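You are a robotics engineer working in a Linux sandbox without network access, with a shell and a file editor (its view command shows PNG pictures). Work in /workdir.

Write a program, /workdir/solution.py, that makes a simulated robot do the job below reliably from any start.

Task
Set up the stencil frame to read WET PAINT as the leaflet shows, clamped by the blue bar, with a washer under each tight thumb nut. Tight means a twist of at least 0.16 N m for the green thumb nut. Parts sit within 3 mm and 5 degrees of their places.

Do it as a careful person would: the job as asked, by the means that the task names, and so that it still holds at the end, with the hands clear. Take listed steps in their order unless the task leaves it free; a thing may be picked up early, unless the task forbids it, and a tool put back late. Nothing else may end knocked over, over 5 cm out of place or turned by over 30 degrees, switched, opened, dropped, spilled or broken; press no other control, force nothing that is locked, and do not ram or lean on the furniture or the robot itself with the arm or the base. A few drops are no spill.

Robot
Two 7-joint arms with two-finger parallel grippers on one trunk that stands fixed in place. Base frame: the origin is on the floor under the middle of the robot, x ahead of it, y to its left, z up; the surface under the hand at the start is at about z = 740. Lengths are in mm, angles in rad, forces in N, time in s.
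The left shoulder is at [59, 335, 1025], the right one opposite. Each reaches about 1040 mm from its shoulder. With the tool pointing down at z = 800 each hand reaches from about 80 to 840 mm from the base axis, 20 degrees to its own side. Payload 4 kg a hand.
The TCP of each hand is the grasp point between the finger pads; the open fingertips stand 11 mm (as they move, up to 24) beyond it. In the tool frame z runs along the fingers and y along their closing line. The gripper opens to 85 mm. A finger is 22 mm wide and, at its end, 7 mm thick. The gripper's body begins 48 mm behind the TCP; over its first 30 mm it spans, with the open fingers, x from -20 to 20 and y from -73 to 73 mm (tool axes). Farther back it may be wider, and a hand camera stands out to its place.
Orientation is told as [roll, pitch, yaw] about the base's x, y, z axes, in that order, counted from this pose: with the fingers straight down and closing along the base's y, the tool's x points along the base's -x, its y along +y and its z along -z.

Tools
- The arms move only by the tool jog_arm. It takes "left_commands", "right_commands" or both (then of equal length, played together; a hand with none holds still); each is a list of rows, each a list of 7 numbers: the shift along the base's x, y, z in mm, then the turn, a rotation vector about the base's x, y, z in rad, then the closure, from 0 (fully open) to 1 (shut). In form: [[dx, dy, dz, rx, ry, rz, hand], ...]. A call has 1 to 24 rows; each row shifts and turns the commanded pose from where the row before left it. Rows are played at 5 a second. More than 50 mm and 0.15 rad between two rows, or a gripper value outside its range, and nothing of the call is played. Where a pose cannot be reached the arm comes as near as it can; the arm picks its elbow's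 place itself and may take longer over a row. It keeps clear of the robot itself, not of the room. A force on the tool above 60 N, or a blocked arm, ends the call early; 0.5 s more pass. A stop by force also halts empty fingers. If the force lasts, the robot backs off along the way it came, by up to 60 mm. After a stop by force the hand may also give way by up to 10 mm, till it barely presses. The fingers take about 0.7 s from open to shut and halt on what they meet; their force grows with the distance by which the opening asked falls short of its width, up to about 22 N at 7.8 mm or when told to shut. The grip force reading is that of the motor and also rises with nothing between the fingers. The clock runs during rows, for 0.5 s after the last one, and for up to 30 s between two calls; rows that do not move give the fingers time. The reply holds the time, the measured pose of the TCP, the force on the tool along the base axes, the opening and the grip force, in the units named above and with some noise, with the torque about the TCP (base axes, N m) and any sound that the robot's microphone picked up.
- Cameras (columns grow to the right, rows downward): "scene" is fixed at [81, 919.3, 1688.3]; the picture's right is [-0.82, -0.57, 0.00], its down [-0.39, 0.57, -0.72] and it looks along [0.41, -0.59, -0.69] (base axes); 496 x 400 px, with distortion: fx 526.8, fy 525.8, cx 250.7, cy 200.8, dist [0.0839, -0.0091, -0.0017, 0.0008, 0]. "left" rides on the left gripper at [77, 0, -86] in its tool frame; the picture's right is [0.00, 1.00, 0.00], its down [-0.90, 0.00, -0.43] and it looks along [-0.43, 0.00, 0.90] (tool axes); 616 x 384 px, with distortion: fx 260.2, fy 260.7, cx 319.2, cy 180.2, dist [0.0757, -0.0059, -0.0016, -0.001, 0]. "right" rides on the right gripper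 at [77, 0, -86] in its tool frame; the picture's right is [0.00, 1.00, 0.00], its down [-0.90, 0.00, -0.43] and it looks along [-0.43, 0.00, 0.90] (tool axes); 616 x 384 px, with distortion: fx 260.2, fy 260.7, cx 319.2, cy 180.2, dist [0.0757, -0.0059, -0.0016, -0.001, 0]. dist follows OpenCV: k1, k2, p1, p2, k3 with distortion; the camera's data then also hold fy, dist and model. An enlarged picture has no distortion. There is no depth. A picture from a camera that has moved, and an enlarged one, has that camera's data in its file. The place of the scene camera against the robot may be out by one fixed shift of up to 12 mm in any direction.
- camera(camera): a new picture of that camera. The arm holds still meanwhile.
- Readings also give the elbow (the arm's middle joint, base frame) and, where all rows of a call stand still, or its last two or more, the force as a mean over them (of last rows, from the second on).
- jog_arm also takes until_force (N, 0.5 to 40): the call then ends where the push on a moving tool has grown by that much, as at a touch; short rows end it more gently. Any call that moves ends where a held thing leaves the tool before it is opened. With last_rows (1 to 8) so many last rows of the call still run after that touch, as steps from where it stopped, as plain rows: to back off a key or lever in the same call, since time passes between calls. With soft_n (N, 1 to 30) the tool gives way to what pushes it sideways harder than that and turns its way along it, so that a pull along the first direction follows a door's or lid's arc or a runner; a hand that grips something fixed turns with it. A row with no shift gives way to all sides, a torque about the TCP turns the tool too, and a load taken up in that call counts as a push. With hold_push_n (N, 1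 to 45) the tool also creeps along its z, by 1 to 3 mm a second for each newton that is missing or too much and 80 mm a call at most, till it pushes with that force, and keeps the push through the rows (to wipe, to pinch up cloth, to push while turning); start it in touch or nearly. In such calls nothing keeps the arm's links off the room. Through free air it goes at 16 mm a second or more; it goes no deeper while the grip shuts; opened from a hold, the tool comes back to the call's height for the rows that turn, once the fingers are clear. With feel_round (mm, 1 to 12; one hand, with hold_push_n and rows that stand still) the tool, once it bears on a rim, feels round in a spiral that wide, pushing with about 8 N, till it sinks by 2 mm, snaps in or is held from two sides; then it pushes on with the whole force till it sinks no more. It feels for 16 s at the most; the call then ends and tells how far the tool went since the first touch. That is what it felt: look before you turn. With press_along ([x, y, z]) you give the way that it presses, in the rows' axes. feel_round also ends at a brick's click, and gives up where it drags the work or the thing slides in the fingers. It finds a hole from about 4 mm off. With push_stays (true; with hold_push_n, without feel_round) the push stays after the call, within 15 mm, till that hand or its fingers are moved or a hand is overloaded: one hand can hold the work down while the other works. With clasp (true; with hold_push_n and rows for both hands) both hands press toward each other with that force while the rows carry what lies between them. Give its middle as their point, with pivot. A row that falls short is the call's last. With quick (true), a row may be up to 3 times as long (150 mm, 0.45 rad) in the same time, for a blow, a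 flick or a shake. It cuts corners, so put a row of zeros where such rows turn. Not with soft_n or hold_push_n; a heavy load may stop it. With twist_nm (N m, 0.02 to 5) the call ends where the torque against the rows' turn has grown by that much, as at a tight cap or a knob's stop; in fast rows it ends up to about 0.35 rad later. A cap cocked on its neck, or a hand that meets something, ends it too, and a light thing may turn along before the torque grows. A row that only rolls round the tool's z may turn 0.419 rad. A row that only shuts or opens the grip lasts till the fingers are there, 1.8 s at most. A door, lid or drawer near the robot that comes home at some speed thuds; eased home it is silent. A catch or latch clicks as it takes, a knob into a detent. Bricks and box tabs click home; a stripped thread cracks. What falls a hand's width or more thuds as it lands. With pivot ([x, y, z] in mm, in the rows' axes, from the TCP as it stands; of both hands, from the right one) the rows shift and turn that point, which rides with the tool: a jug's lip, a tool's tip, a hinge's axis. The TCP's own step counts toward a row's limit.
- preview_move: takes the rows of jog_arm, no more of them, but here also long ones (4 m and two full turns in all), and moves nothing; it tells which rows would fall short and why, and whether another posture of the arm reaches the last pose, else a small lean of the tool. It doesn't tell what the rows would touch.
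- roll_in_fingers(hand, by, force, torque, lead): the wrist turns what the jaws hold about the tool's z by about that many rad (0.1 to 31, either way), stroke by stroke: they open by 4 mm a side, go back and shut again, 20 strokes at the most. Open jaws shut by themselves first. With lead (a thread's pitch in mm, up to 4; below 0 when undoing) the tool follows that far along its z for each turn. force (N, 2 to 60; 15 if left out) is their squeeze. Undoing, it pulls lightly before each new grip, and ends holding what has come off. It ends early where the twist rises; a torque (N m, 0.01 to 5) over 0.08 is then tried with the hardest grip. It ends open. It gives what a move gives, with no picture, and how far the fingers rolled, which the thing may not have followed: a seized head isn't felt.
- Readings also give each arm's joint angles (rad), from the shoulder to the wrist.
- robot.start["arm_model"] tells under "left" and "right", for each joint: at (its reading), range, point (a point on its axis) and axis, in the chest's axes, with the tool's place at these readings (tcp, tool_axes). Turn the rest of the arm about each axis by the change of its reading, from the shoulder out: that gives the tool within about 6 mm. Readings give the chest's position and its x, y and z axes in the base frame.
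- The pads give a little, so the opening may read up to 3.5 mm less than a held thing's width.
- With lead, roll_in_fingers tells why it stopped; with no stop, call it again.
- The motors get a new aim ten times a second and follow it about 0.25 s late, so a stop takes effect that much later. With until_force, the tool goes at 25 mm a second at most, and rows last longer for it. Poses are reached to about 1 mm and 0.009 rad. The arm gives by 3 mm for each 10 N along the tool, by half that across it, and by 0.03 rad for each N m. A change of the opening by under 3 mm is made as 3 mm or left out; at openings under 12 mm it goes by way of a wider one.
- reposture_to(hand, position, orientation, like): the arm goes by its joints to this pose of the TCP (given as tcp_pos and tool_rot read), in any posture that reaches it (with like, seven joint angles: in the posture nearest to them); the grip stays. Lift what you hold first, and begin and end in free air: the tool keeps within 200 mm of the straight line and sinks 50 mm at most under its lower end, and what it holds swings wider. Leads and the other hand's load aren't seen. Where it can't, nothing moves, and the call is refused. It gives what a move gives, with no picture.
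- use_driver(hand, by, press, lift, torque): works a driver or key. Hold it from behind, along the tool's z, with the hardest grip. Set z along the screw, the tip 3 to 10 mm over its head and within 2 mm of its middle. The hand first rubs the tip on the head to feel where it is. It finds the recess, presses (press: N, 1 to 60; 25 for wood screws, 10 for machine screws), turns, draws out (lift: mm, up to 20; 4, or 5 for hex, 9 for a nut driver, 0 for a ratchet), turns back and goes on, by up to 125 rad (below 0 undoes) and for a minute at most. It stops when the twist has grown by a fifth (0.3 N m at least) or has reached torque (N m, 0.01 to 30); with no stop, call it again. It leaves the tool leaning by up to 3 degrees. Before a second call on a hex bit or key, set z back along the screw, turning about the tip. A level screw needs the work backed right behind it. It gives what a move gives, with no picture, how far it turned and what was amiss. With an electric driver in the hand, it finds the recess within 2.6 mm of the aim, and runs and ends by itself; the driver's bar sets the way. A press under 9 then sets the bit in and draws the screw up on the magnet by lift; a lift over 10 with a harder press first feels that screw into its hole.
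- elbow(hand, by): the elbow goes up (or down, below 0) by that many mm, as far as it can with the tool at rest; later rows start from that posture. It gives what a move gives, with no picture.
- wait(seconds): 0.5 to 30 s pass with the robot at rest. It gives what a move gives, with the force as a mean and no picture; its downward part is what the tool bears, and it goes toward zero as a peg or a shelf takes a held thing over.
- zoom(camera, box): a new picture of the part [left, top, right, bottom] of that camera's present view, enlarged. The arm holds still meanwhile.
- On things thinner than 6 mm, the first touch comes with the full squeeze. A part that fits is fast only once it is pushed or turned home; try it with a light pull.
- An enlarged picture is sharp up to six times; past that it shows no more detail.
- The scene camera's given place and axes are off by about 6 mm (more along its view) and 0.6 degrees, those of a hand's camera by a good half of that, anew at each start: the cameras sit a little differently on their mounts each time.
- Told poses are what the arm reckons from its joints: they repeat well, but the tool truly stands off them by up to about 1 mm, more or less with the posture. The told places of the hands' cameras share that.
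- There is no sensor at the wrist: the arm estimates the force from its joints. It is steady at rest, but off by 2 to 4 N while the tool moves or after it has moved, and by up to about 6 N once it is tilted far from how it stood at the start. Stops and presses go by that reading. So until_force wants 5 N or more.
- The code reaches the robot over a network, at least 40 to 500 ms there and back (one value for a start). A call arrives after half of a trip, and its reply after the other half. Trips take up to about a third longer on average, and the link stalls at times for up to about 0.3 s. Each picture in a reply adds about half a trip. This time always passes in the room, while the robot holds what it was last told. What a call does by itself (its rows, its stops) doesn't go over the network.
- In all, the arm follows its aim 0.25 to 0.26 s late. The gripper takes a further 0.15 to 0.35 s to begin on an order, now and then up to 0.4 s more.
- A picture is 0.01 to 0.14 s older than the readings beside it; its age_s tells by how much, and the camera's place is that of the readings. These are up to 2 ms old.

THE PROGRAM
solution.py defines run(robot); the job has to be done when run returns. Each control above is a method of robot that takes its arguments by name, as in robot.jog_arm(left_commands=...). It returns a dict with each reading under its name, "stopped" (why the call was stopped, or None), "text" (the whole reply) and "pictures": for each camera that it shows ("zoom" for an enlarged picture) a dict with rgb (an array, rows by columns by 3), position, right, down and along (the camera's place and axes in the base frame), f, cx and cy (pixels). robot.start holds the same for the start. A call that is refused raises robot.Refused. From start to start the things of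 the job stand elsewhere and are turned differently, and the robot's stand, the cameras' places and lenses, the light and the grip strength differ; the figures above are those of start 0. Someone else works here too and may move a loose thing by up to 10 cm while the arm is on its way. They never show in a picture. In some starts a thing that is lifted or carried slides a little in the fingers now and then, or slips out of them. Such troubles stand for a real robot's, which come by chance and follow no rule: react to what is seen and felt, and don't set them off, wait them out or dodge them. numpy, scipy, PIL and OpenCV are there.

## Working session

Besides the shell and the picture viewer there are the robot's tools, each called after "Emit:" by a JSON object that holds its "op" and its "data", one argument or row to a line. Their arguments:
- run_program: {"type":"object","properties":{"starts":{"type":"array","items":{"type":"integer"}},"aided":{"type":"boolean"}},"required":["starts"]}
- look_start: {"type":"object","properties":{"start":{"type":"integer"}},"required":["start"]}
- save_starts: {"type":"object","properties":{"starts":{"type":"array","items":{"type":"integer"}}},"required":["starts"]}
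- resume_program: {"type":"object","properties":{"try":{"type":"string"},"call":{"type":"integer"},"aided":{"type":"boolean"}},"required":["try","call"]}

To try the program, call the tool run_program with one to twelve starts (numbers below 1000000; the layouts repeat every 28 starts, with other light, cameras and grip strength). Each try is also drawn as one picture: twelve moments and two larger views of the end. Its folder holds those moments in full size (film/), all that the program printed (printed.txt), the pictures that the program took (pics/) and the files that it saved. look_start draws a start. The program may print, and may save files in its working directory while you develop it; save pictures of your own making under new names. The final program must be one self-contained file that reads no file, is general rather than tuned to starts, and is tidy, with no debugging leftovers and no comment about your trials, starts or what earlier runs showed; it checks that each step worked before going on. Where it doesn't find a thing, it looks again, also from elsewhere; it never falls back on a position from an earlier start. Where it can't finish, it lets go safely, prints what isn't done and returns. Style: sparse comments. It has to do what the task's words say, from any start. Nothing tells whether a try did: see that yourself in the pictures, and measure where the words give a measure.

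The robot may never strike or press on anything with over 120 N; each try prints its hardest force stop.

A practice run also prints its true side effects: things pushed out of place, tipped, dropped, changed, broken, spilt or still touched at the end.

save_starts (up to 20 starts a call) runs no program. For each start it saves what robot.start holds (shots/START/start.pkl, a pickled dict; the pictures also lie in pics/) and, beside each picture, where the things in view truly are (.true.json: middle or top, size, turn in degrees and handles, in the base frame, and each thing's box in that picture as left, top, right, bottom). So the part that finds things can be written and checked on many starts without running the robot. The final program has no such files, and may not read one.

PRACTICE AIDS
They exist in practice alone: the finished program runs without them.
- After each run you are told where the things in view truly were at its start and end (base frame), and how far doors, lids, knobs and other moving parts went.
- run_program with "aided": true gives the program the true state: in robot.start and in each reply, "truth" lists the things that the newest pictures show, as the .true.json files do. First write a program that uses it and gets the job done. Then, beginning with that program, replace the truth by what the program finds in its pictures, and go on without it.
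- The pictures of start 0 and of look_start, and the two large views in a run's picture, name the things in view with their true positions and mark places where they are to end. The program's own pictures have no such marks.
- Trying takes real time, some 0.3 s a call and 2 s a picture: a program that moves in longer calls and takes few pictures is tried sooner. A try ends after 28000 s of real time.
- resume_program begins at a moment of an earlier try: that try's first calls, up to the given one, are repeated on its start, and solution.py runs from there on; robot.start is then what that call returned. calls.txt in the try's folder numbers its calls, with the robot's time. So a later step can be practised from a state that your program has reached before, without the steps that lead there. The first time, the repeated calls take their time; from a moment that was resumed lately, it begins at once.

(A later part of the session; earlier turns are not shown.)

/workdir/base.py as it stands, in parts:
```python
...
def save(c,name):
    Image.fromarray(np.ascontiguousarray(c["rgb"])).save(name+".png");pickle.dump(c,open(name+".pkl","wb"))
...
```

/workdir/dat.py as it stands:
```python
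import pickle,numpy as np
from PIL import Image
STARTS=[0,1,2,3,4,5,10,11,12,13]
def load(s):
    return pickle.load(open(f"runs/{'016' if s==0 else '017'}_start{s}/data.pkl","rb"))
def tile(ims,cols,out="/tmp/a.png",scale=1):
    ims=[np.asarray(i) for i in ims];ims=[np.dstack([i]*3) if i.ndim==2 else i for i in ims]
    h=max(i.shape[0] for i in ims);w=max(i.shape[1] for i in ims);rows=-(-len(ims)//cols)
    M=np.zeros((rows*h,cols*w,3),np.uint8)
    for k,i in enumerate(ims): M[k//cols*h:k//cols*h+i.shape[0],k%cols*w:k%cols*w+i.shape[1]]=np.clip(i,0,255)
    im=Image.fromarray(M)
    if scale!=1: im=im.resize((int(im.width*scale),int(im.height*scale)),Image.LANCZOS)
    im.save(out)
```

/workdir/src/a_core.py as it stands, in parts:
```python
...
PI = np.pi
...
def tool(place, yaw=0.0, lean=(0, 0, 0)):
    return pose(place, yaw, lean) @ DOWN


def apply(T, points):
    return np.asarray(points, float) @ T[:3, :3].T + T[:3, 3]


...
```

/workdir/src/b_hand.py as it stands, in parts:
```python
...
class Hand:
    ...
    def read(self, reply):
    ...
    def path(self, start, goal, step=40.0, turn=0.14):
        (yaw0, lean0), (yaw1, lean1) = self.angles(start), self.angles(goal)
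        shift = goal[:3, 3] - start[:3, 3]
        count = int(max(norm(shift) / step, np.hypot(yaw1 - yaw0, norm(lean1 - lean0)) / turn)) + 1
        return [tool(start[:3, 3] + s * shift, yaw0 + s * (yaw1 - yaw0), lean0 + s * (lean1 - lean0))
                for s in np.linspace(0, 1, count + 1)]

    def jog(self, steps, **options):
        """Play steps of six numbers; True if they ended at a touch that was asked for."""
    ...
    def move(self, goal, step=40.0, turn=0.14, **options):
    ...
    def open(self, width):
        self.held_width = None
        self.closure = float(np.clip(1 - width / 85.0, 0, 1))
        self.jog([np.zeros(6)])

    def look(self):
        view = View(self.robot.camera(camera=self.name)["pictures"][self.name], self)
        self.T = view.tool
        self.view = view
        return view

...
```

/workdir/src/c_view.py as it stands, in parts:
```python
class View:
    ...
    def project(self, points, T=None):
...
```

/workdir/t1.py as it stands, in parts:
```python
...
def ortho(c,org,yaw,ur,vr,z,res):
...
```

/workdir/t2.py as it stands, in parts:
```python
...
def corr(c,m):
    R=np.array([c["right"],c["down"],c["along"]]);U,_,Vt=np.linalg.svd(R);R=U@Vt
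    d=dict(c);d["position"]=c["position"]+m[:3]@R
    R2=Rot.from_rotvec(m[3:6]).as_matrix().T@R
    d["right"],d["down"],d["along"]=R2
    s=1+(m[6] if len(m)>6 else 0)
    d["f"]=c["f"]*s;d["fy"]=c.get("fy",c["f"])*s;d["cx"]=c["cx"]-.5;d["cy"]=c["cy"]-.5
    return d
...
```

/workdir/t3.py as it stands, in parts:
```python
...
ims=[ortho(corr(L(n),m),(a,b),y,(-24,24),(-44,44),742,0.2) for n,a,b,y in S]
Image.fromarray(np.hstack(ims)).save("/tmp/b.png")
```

View /tmp/a.png

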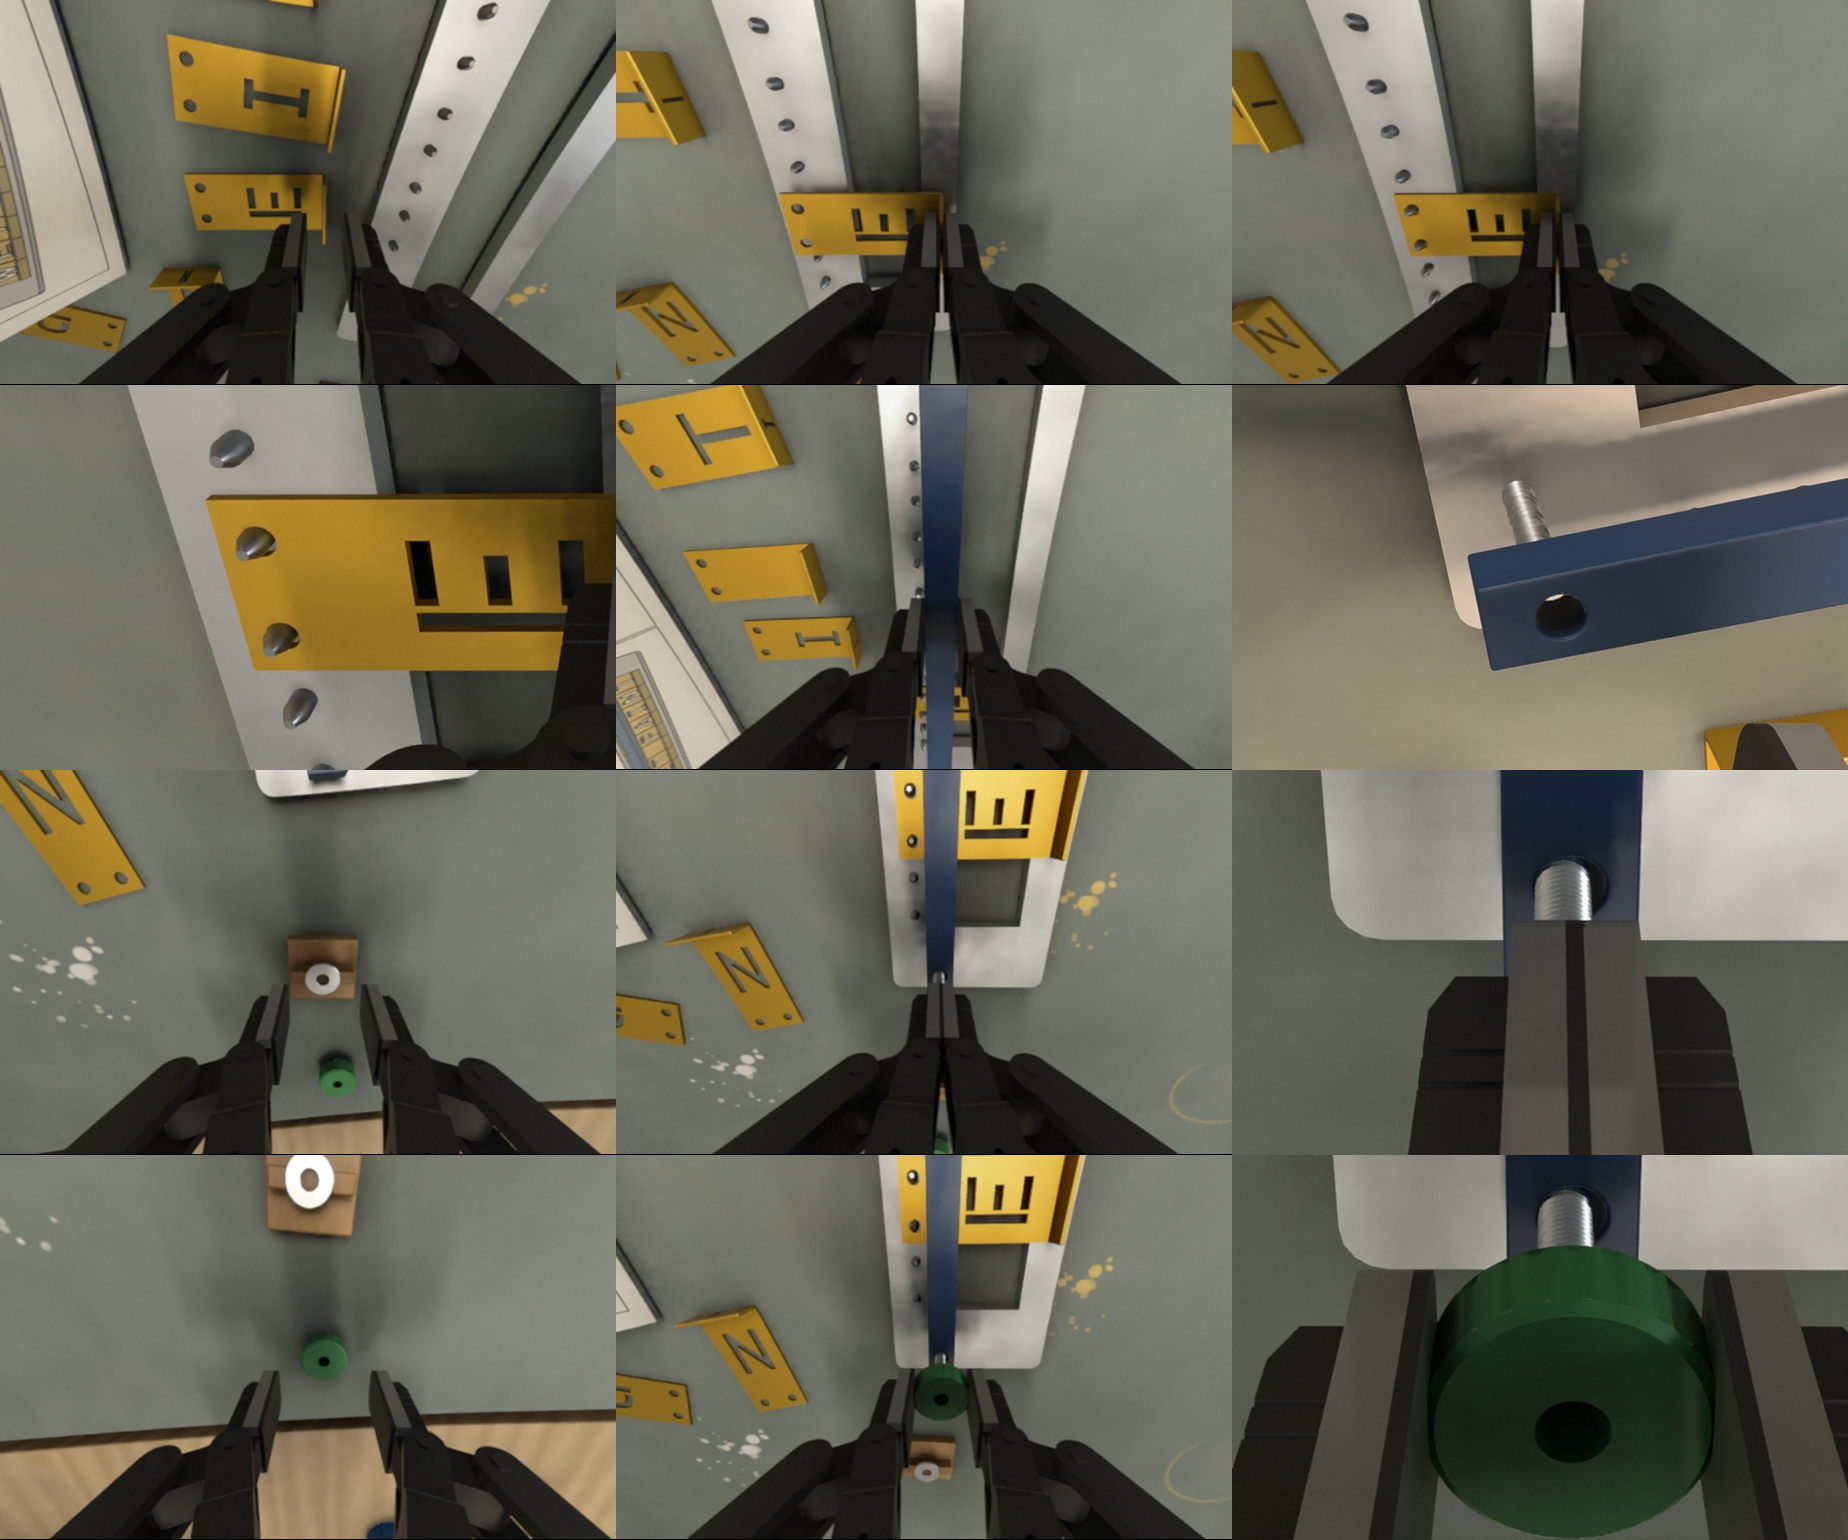

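```bash
cd /workdir; cat > /tmp/z.py <<'E'
import pickle
def run(robot):
    L,R=Hand(robot,"left"),Hand(robot,"right")
    out=[]
    def snap(h,tag):
        v=h.look();out.append((tag,h.name,h.width,v.picture,L.T.copy(),L.width))
    L.closure=R.closure=1
    L.move(tool((520,180,900),0.0))
    # right camera looks toward +y, level
    R.move(tool((520,-200,1000),-1.5*PI,(0.9,0,0)))
    snap(R,"a")
    L.move(tool((520,180,900),PI/2)); snap(R,"b")
    L.open(16); L.jog([np.zeros(6)]*3); snap(R,"c")
    L.open(40); L.jog([np.zeros(6)]*3); snap(R,"d")
    L.open(0)
    R.move(tool((450,-250,1040),-PI))
    for h,ys in((R,(-230,)),(L,(430,100))):
      for y in ys:
        if y==100: R.move(tool((330,-430,1050),-0.4))
        h.move(tool((380,y,1040),h.side*0.3*(y!=100)));snap(h,"n%d"%y)
        h.move(tool((560,y,1040),h.side*0.3*(y!=100),(0,-0.3,0)));snap(h,"f%d"%y)
        print(h.reply[h.name+"_joint angles"])
    out.append(("scene","scene",0,robot.camera(camera="scene")["pictures"]["scene"],None,0))
    pickle.dump(out,open("data.pkl","wb"))
E
cat src/a_core.py src/b_hand.py src/c_view.py /tmp/z.py > solution.py
```

```text
(no output)
```

Emit:
{"op": "run_program", "data": {
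  "starts": [0]
}}

```text
start 0: the program ran to its end; ended at 43 s after 28 calls; force stops 0; side effects: none; picture: runs/019_start0/film.png
truly, at the start (base frame, mm): stencil frame middle [566.0, 131.0, 761.0], turned -94.0 degrees; letter stencil middle [684.0, -20.0, 748.0], turned -97.0 degrees; letter stencil middle [683.0, 238.0, 748.0], turned -83.0 degrees; letter stencil middle [743.0, -167.0, 748.0], turned -96.0 degrees; blank stencil middle [698.0, 125.0, 748.0], turned -89.0 degrees; letter stencil middle [813.0, 348.0, 748.0], turned 72.0 degrees; letter stencil middle [683.0, -99.0, 748.0], turned -85.0 degrees; letter stencil middle [685.0, 179.0, 748.0], turned -92.0 degrees; letter stencil middle [719.0, 329.0, 748.0], turned 8.0 degrees; letter stencil middle [698.0, 48.0, 748.0], turned -82.0 degrees; blue clamp bar middle [376.0, 69.0, 746.0], turned 101.0 degrees; steel washer middle [611.0, 423.0, 757.0], turned 82.0 degrees; steel washer middle [496.0, -147.0, 757.0], turned 90.0 degrees; green thumb nut middle [613.0, 509.0, 748.0], turned -25.0 degrees; green thumb nut middle [544.0, -200.0, 748.0], turned -59.0 degrees; orange end disc middle [520.0, -340.0, 745.0], turned 90.0 degrees
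truly, at the end (base frame, mm): stencil frame middle [566.0, 131.0, 761.0], turned -94.0 degrees; letter stencil middle [684.0, -20.0, 748.0], turned -97.0 degrees; letter stencil middle [683.0, 238.0, 748.0], turned -83.0 degrees; letter stencil middle [743.0, -167.0, 748.0], turned -96.0 degrees; blank stencil middle [698.0, 125.0, 748.0], turned -89.0 degrees; letter stencil middle [813.0, 348.0, 748.0], turned 72.0 degrees; letter stencil middle [683.0, -99.0, 748.0], turned -85.0 degrees; letter stencil middle [685.0, 179.0, 748.0], turned -92.0 degrees; letter stencil middle [719.0, 329.0, 748.0], turned 8.0 degrees; letter stencil middle [698.0, 48.0, 748.0], turned -82.0 degrees; blue clamp bar middle [376.0, 69.0, 746.0], turned 101.0 degrees; steel washer middle [611.0, 423.0, 757.0], turned 82.0 degrees; steel washer middle [496.0, -147.0, 757.0], turned 90.0 degrees; green thumb nut middle [613.0, 509.0, 748.0], turned -25.0 degrees; green thumb nut middle [544.0, -200.0, 748.0], turned -59.0 degrees; narrow blue ring middle [480.0, -555.0, 746.0], turned 90.0 degrees
[-0.469, 0.501, -1.098, 1.55, 0.653, 1.141, 2.108]
[-0.904, 0.468, -1.005, 1.548, 0.443, 1.052, 2.684]
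[-0.033, 0.559, -0.925, 1.391, 0.686, 1.225, 2.189]
```

```bash
cd /workdir; cat > /tmp/v.py <<'E'
from dat import *
import cv2
exec(open("src/a_core.py").read());exec(open("src/c_view.py").read())
class H: width=0;mount=np.eye(4)
D=pickle.load(open("runs/019_start0/data.pkl","rb"))
ims=[]
for tag,h,w,p,T,lw in D[:4]:
    v=View(p,H)
    a=np.arange(-140,140,.5);z=np.arange(-330,50,.5)
    A,Z=np.meshgrid(a,z)
    P=np.stack([0*A,A,Z],-1) if tag!="a" else np.stack([A,0*A,Z],-1)
    q=v.project(apply(T,P)).astype(np.float32)
    im=cv2.remap(p["rgb"],q[...,0],q[...,1],cv2.INTER_CUBIC)
    im=(255*(im/255.)**0.6).astype(np.uint8)
    for k in range(-120,140,40): cv2.line(im,(2*(k+140),0),(2*(k+140),760),(255,0,0),1);cv2.putText(im,str(k),(2*(k+140),10),0,.35,(255,255,0))
    for k in range(-320,50,40): cv2.line(im,(0,2*(k+330)),(560,2*(k+330)),(255,0,0),1);cv2.putText(im,str(k),(0,2*(k+330)),0,.35,(255,255,0))
    ims.append(im)
tile(ims[:3],3)
tile([d[3]["rgb"] for d in D[4:]],3,"/tmp/b.png")
E
python /tmp/v.py
```

```text
(no output)
```

View /tmp/a.png

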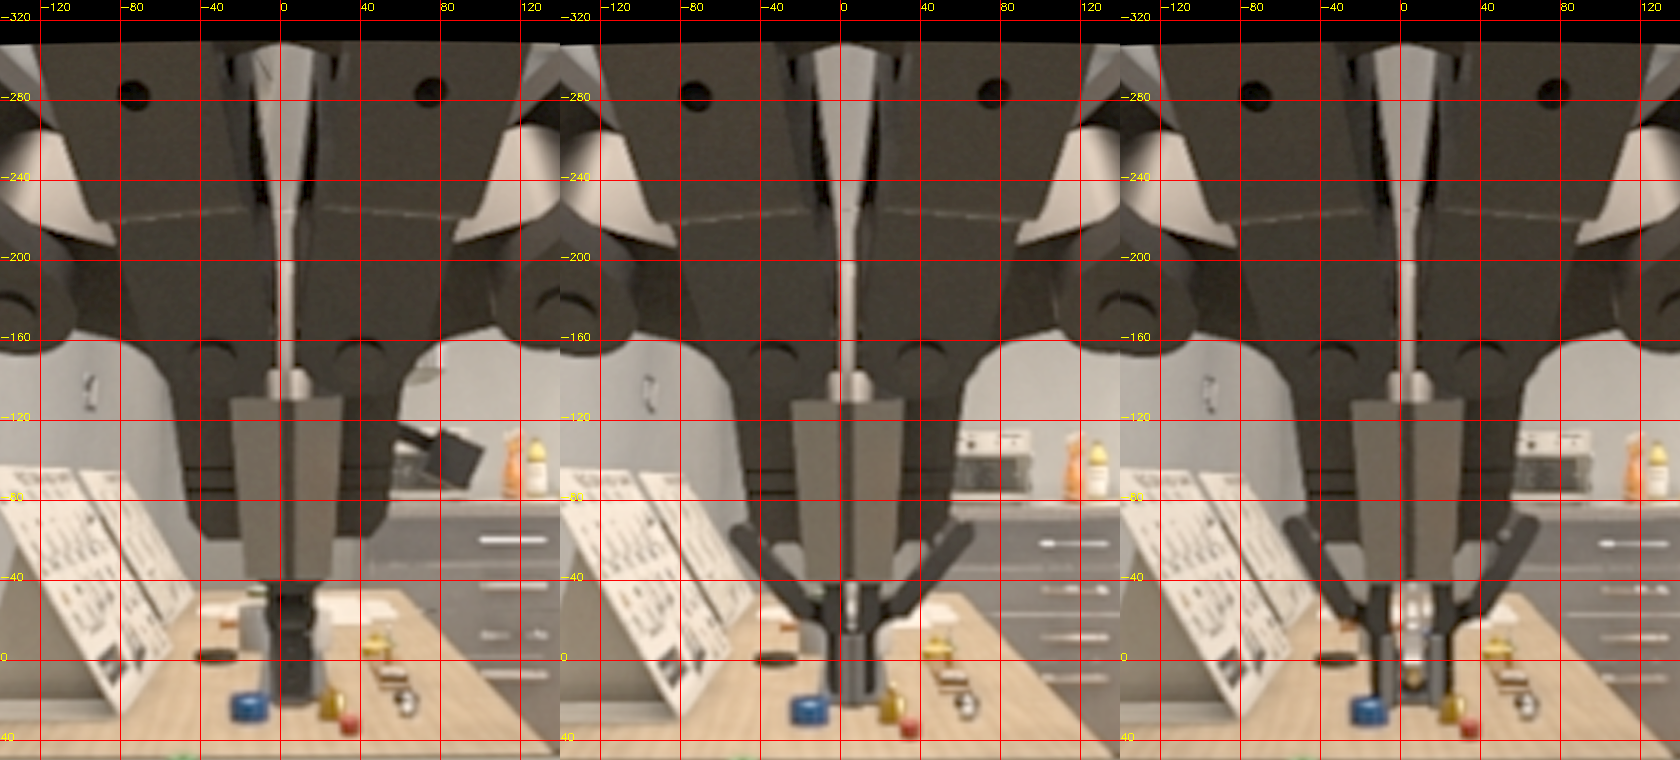

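View /tmp/b.png

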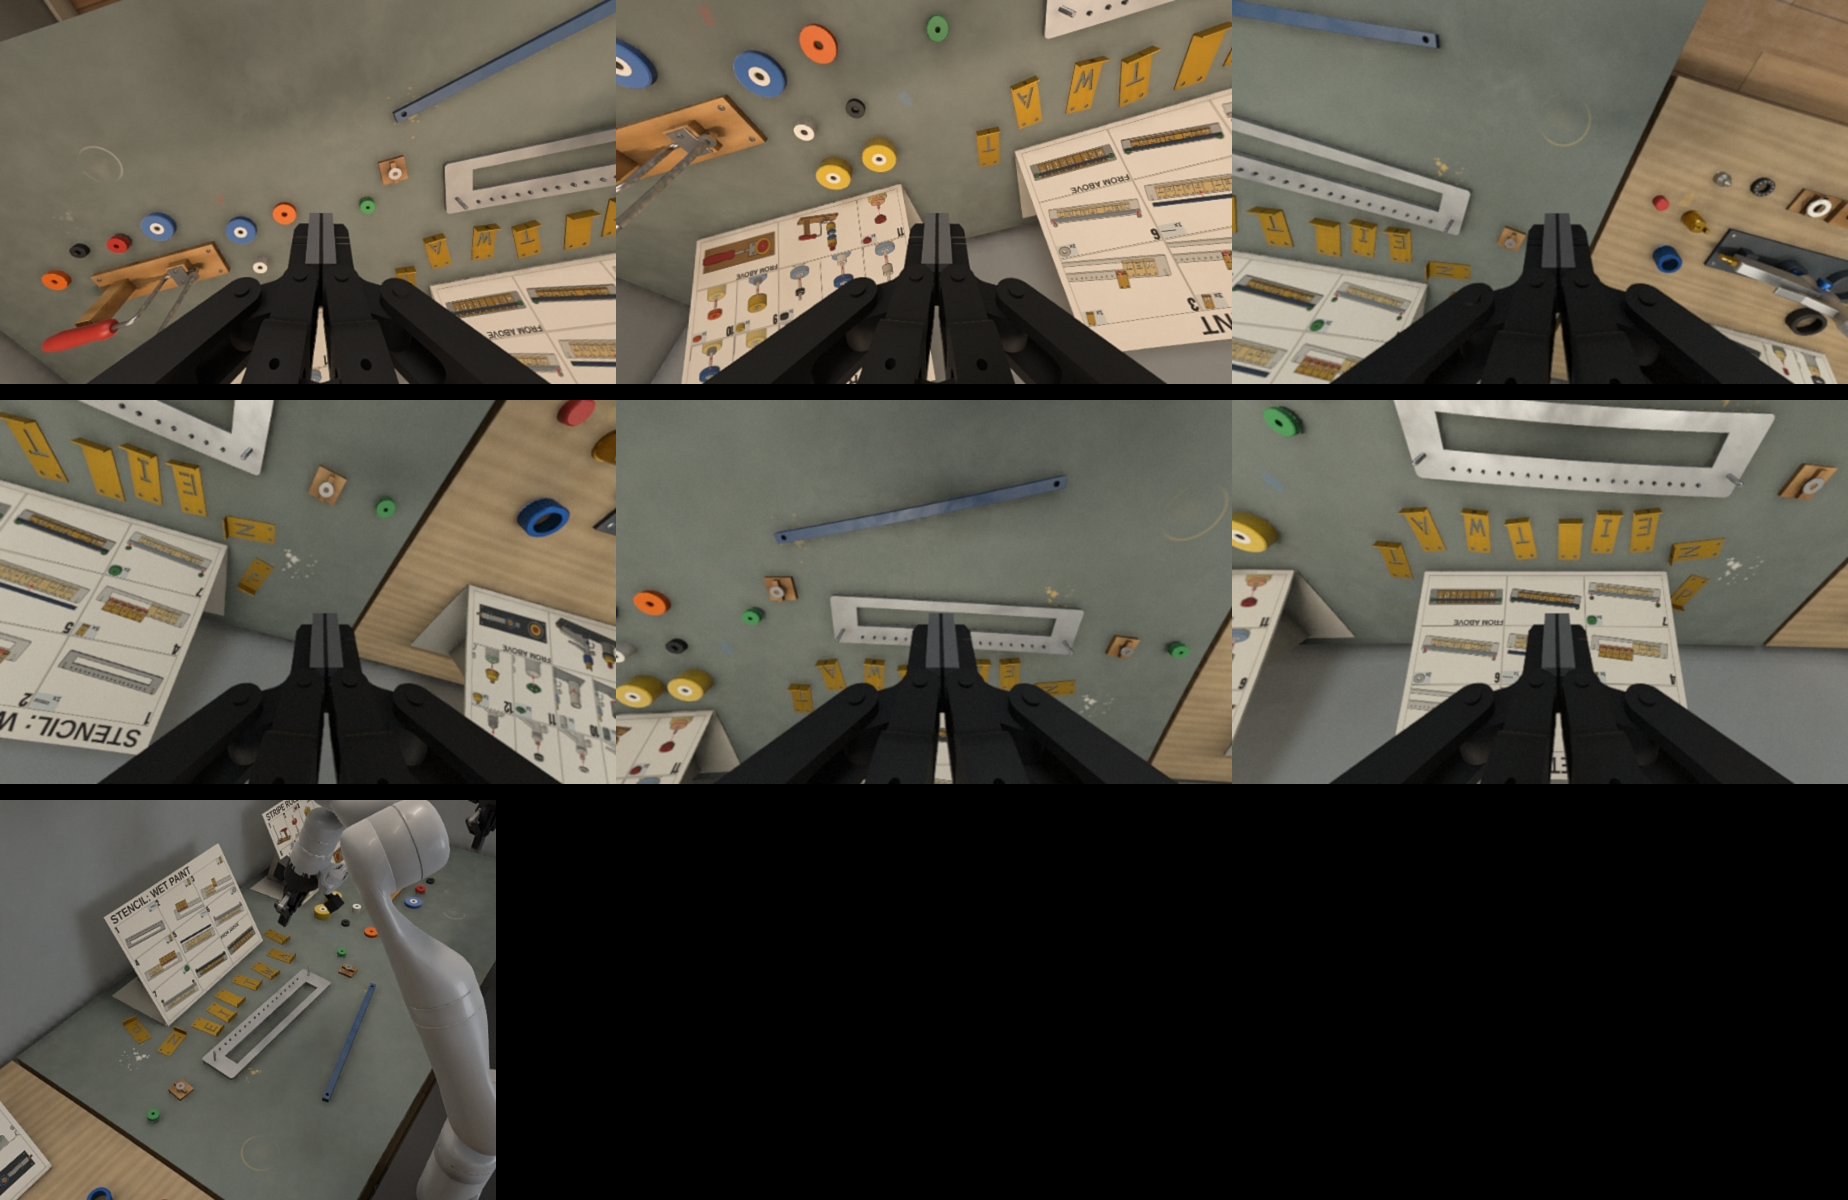

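```bash
cd /workdir; cat > /tmp/v.py <<'E'
import sys;sys.path.insert(0,".")
from t2 import *
from t1 import ortho
x=np.load("cal0.npy");m=x[9:]
S=[("v09_0",719,329,8),("v10_0",683,238,-83),("v11_0",685,179,-92),("v13_0",698,48,-82),("v14_0",684,-20,-97),("v15_0",683,-99,-85),("v16_0",813,348,72)]
ims=[ortho(corr(L(n),m),(a,b),y,(-20,20),(-30,12),742,0.15) for n,a,b,y in S]
Image.fromarray(np.hstack(ims)).save("/tmp/b.png")
E
python /tmp/v.py; python -c "
from dat import *
L=lambda n:pickle.load(open('runs/'+n+'.pkl','rb'))['rgb']
import glob
print(glob.glob('runs/013_start0/*.pkl'))
f=[g[5:-4] for g in sorted(glob.glob('runs/013_start0/w*_z.pkl'))][:3]
print(f)
tile([L(n) for n in f]+[L('011_start0/'+n) for n in ('wpre_z','npre_z','rview2_z')],3)
"
```

```text
['runs/013_start0/Ppre.pkl', 'runs/013_start0/wtable.pkl', 'runs/013_start0/Npre.pkl', 'runs/013_start0/Plift.pkl', 'runs/013_start0/Ncarried.pkl', 'runs/013_start0/wlift2_z.pkl', 'runs/013_start0/wlift2.pkl', 'runs/013_start0/wlift.pkl', 'runs/013_start0/Nlift.pkl', 'runs/013_start0/wshut.pkl', 'runs/013_start0/wlift_z.pkl', 'runs/013_start0/Pcarried.pkl', 'runs/013_start0/wshut_z.pkl', 'runs/013_start0/wtable_z.pkl']
['013_start0/wlift2_z', '013_start0/wlift_z', '013_start0/wshut_z']
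```

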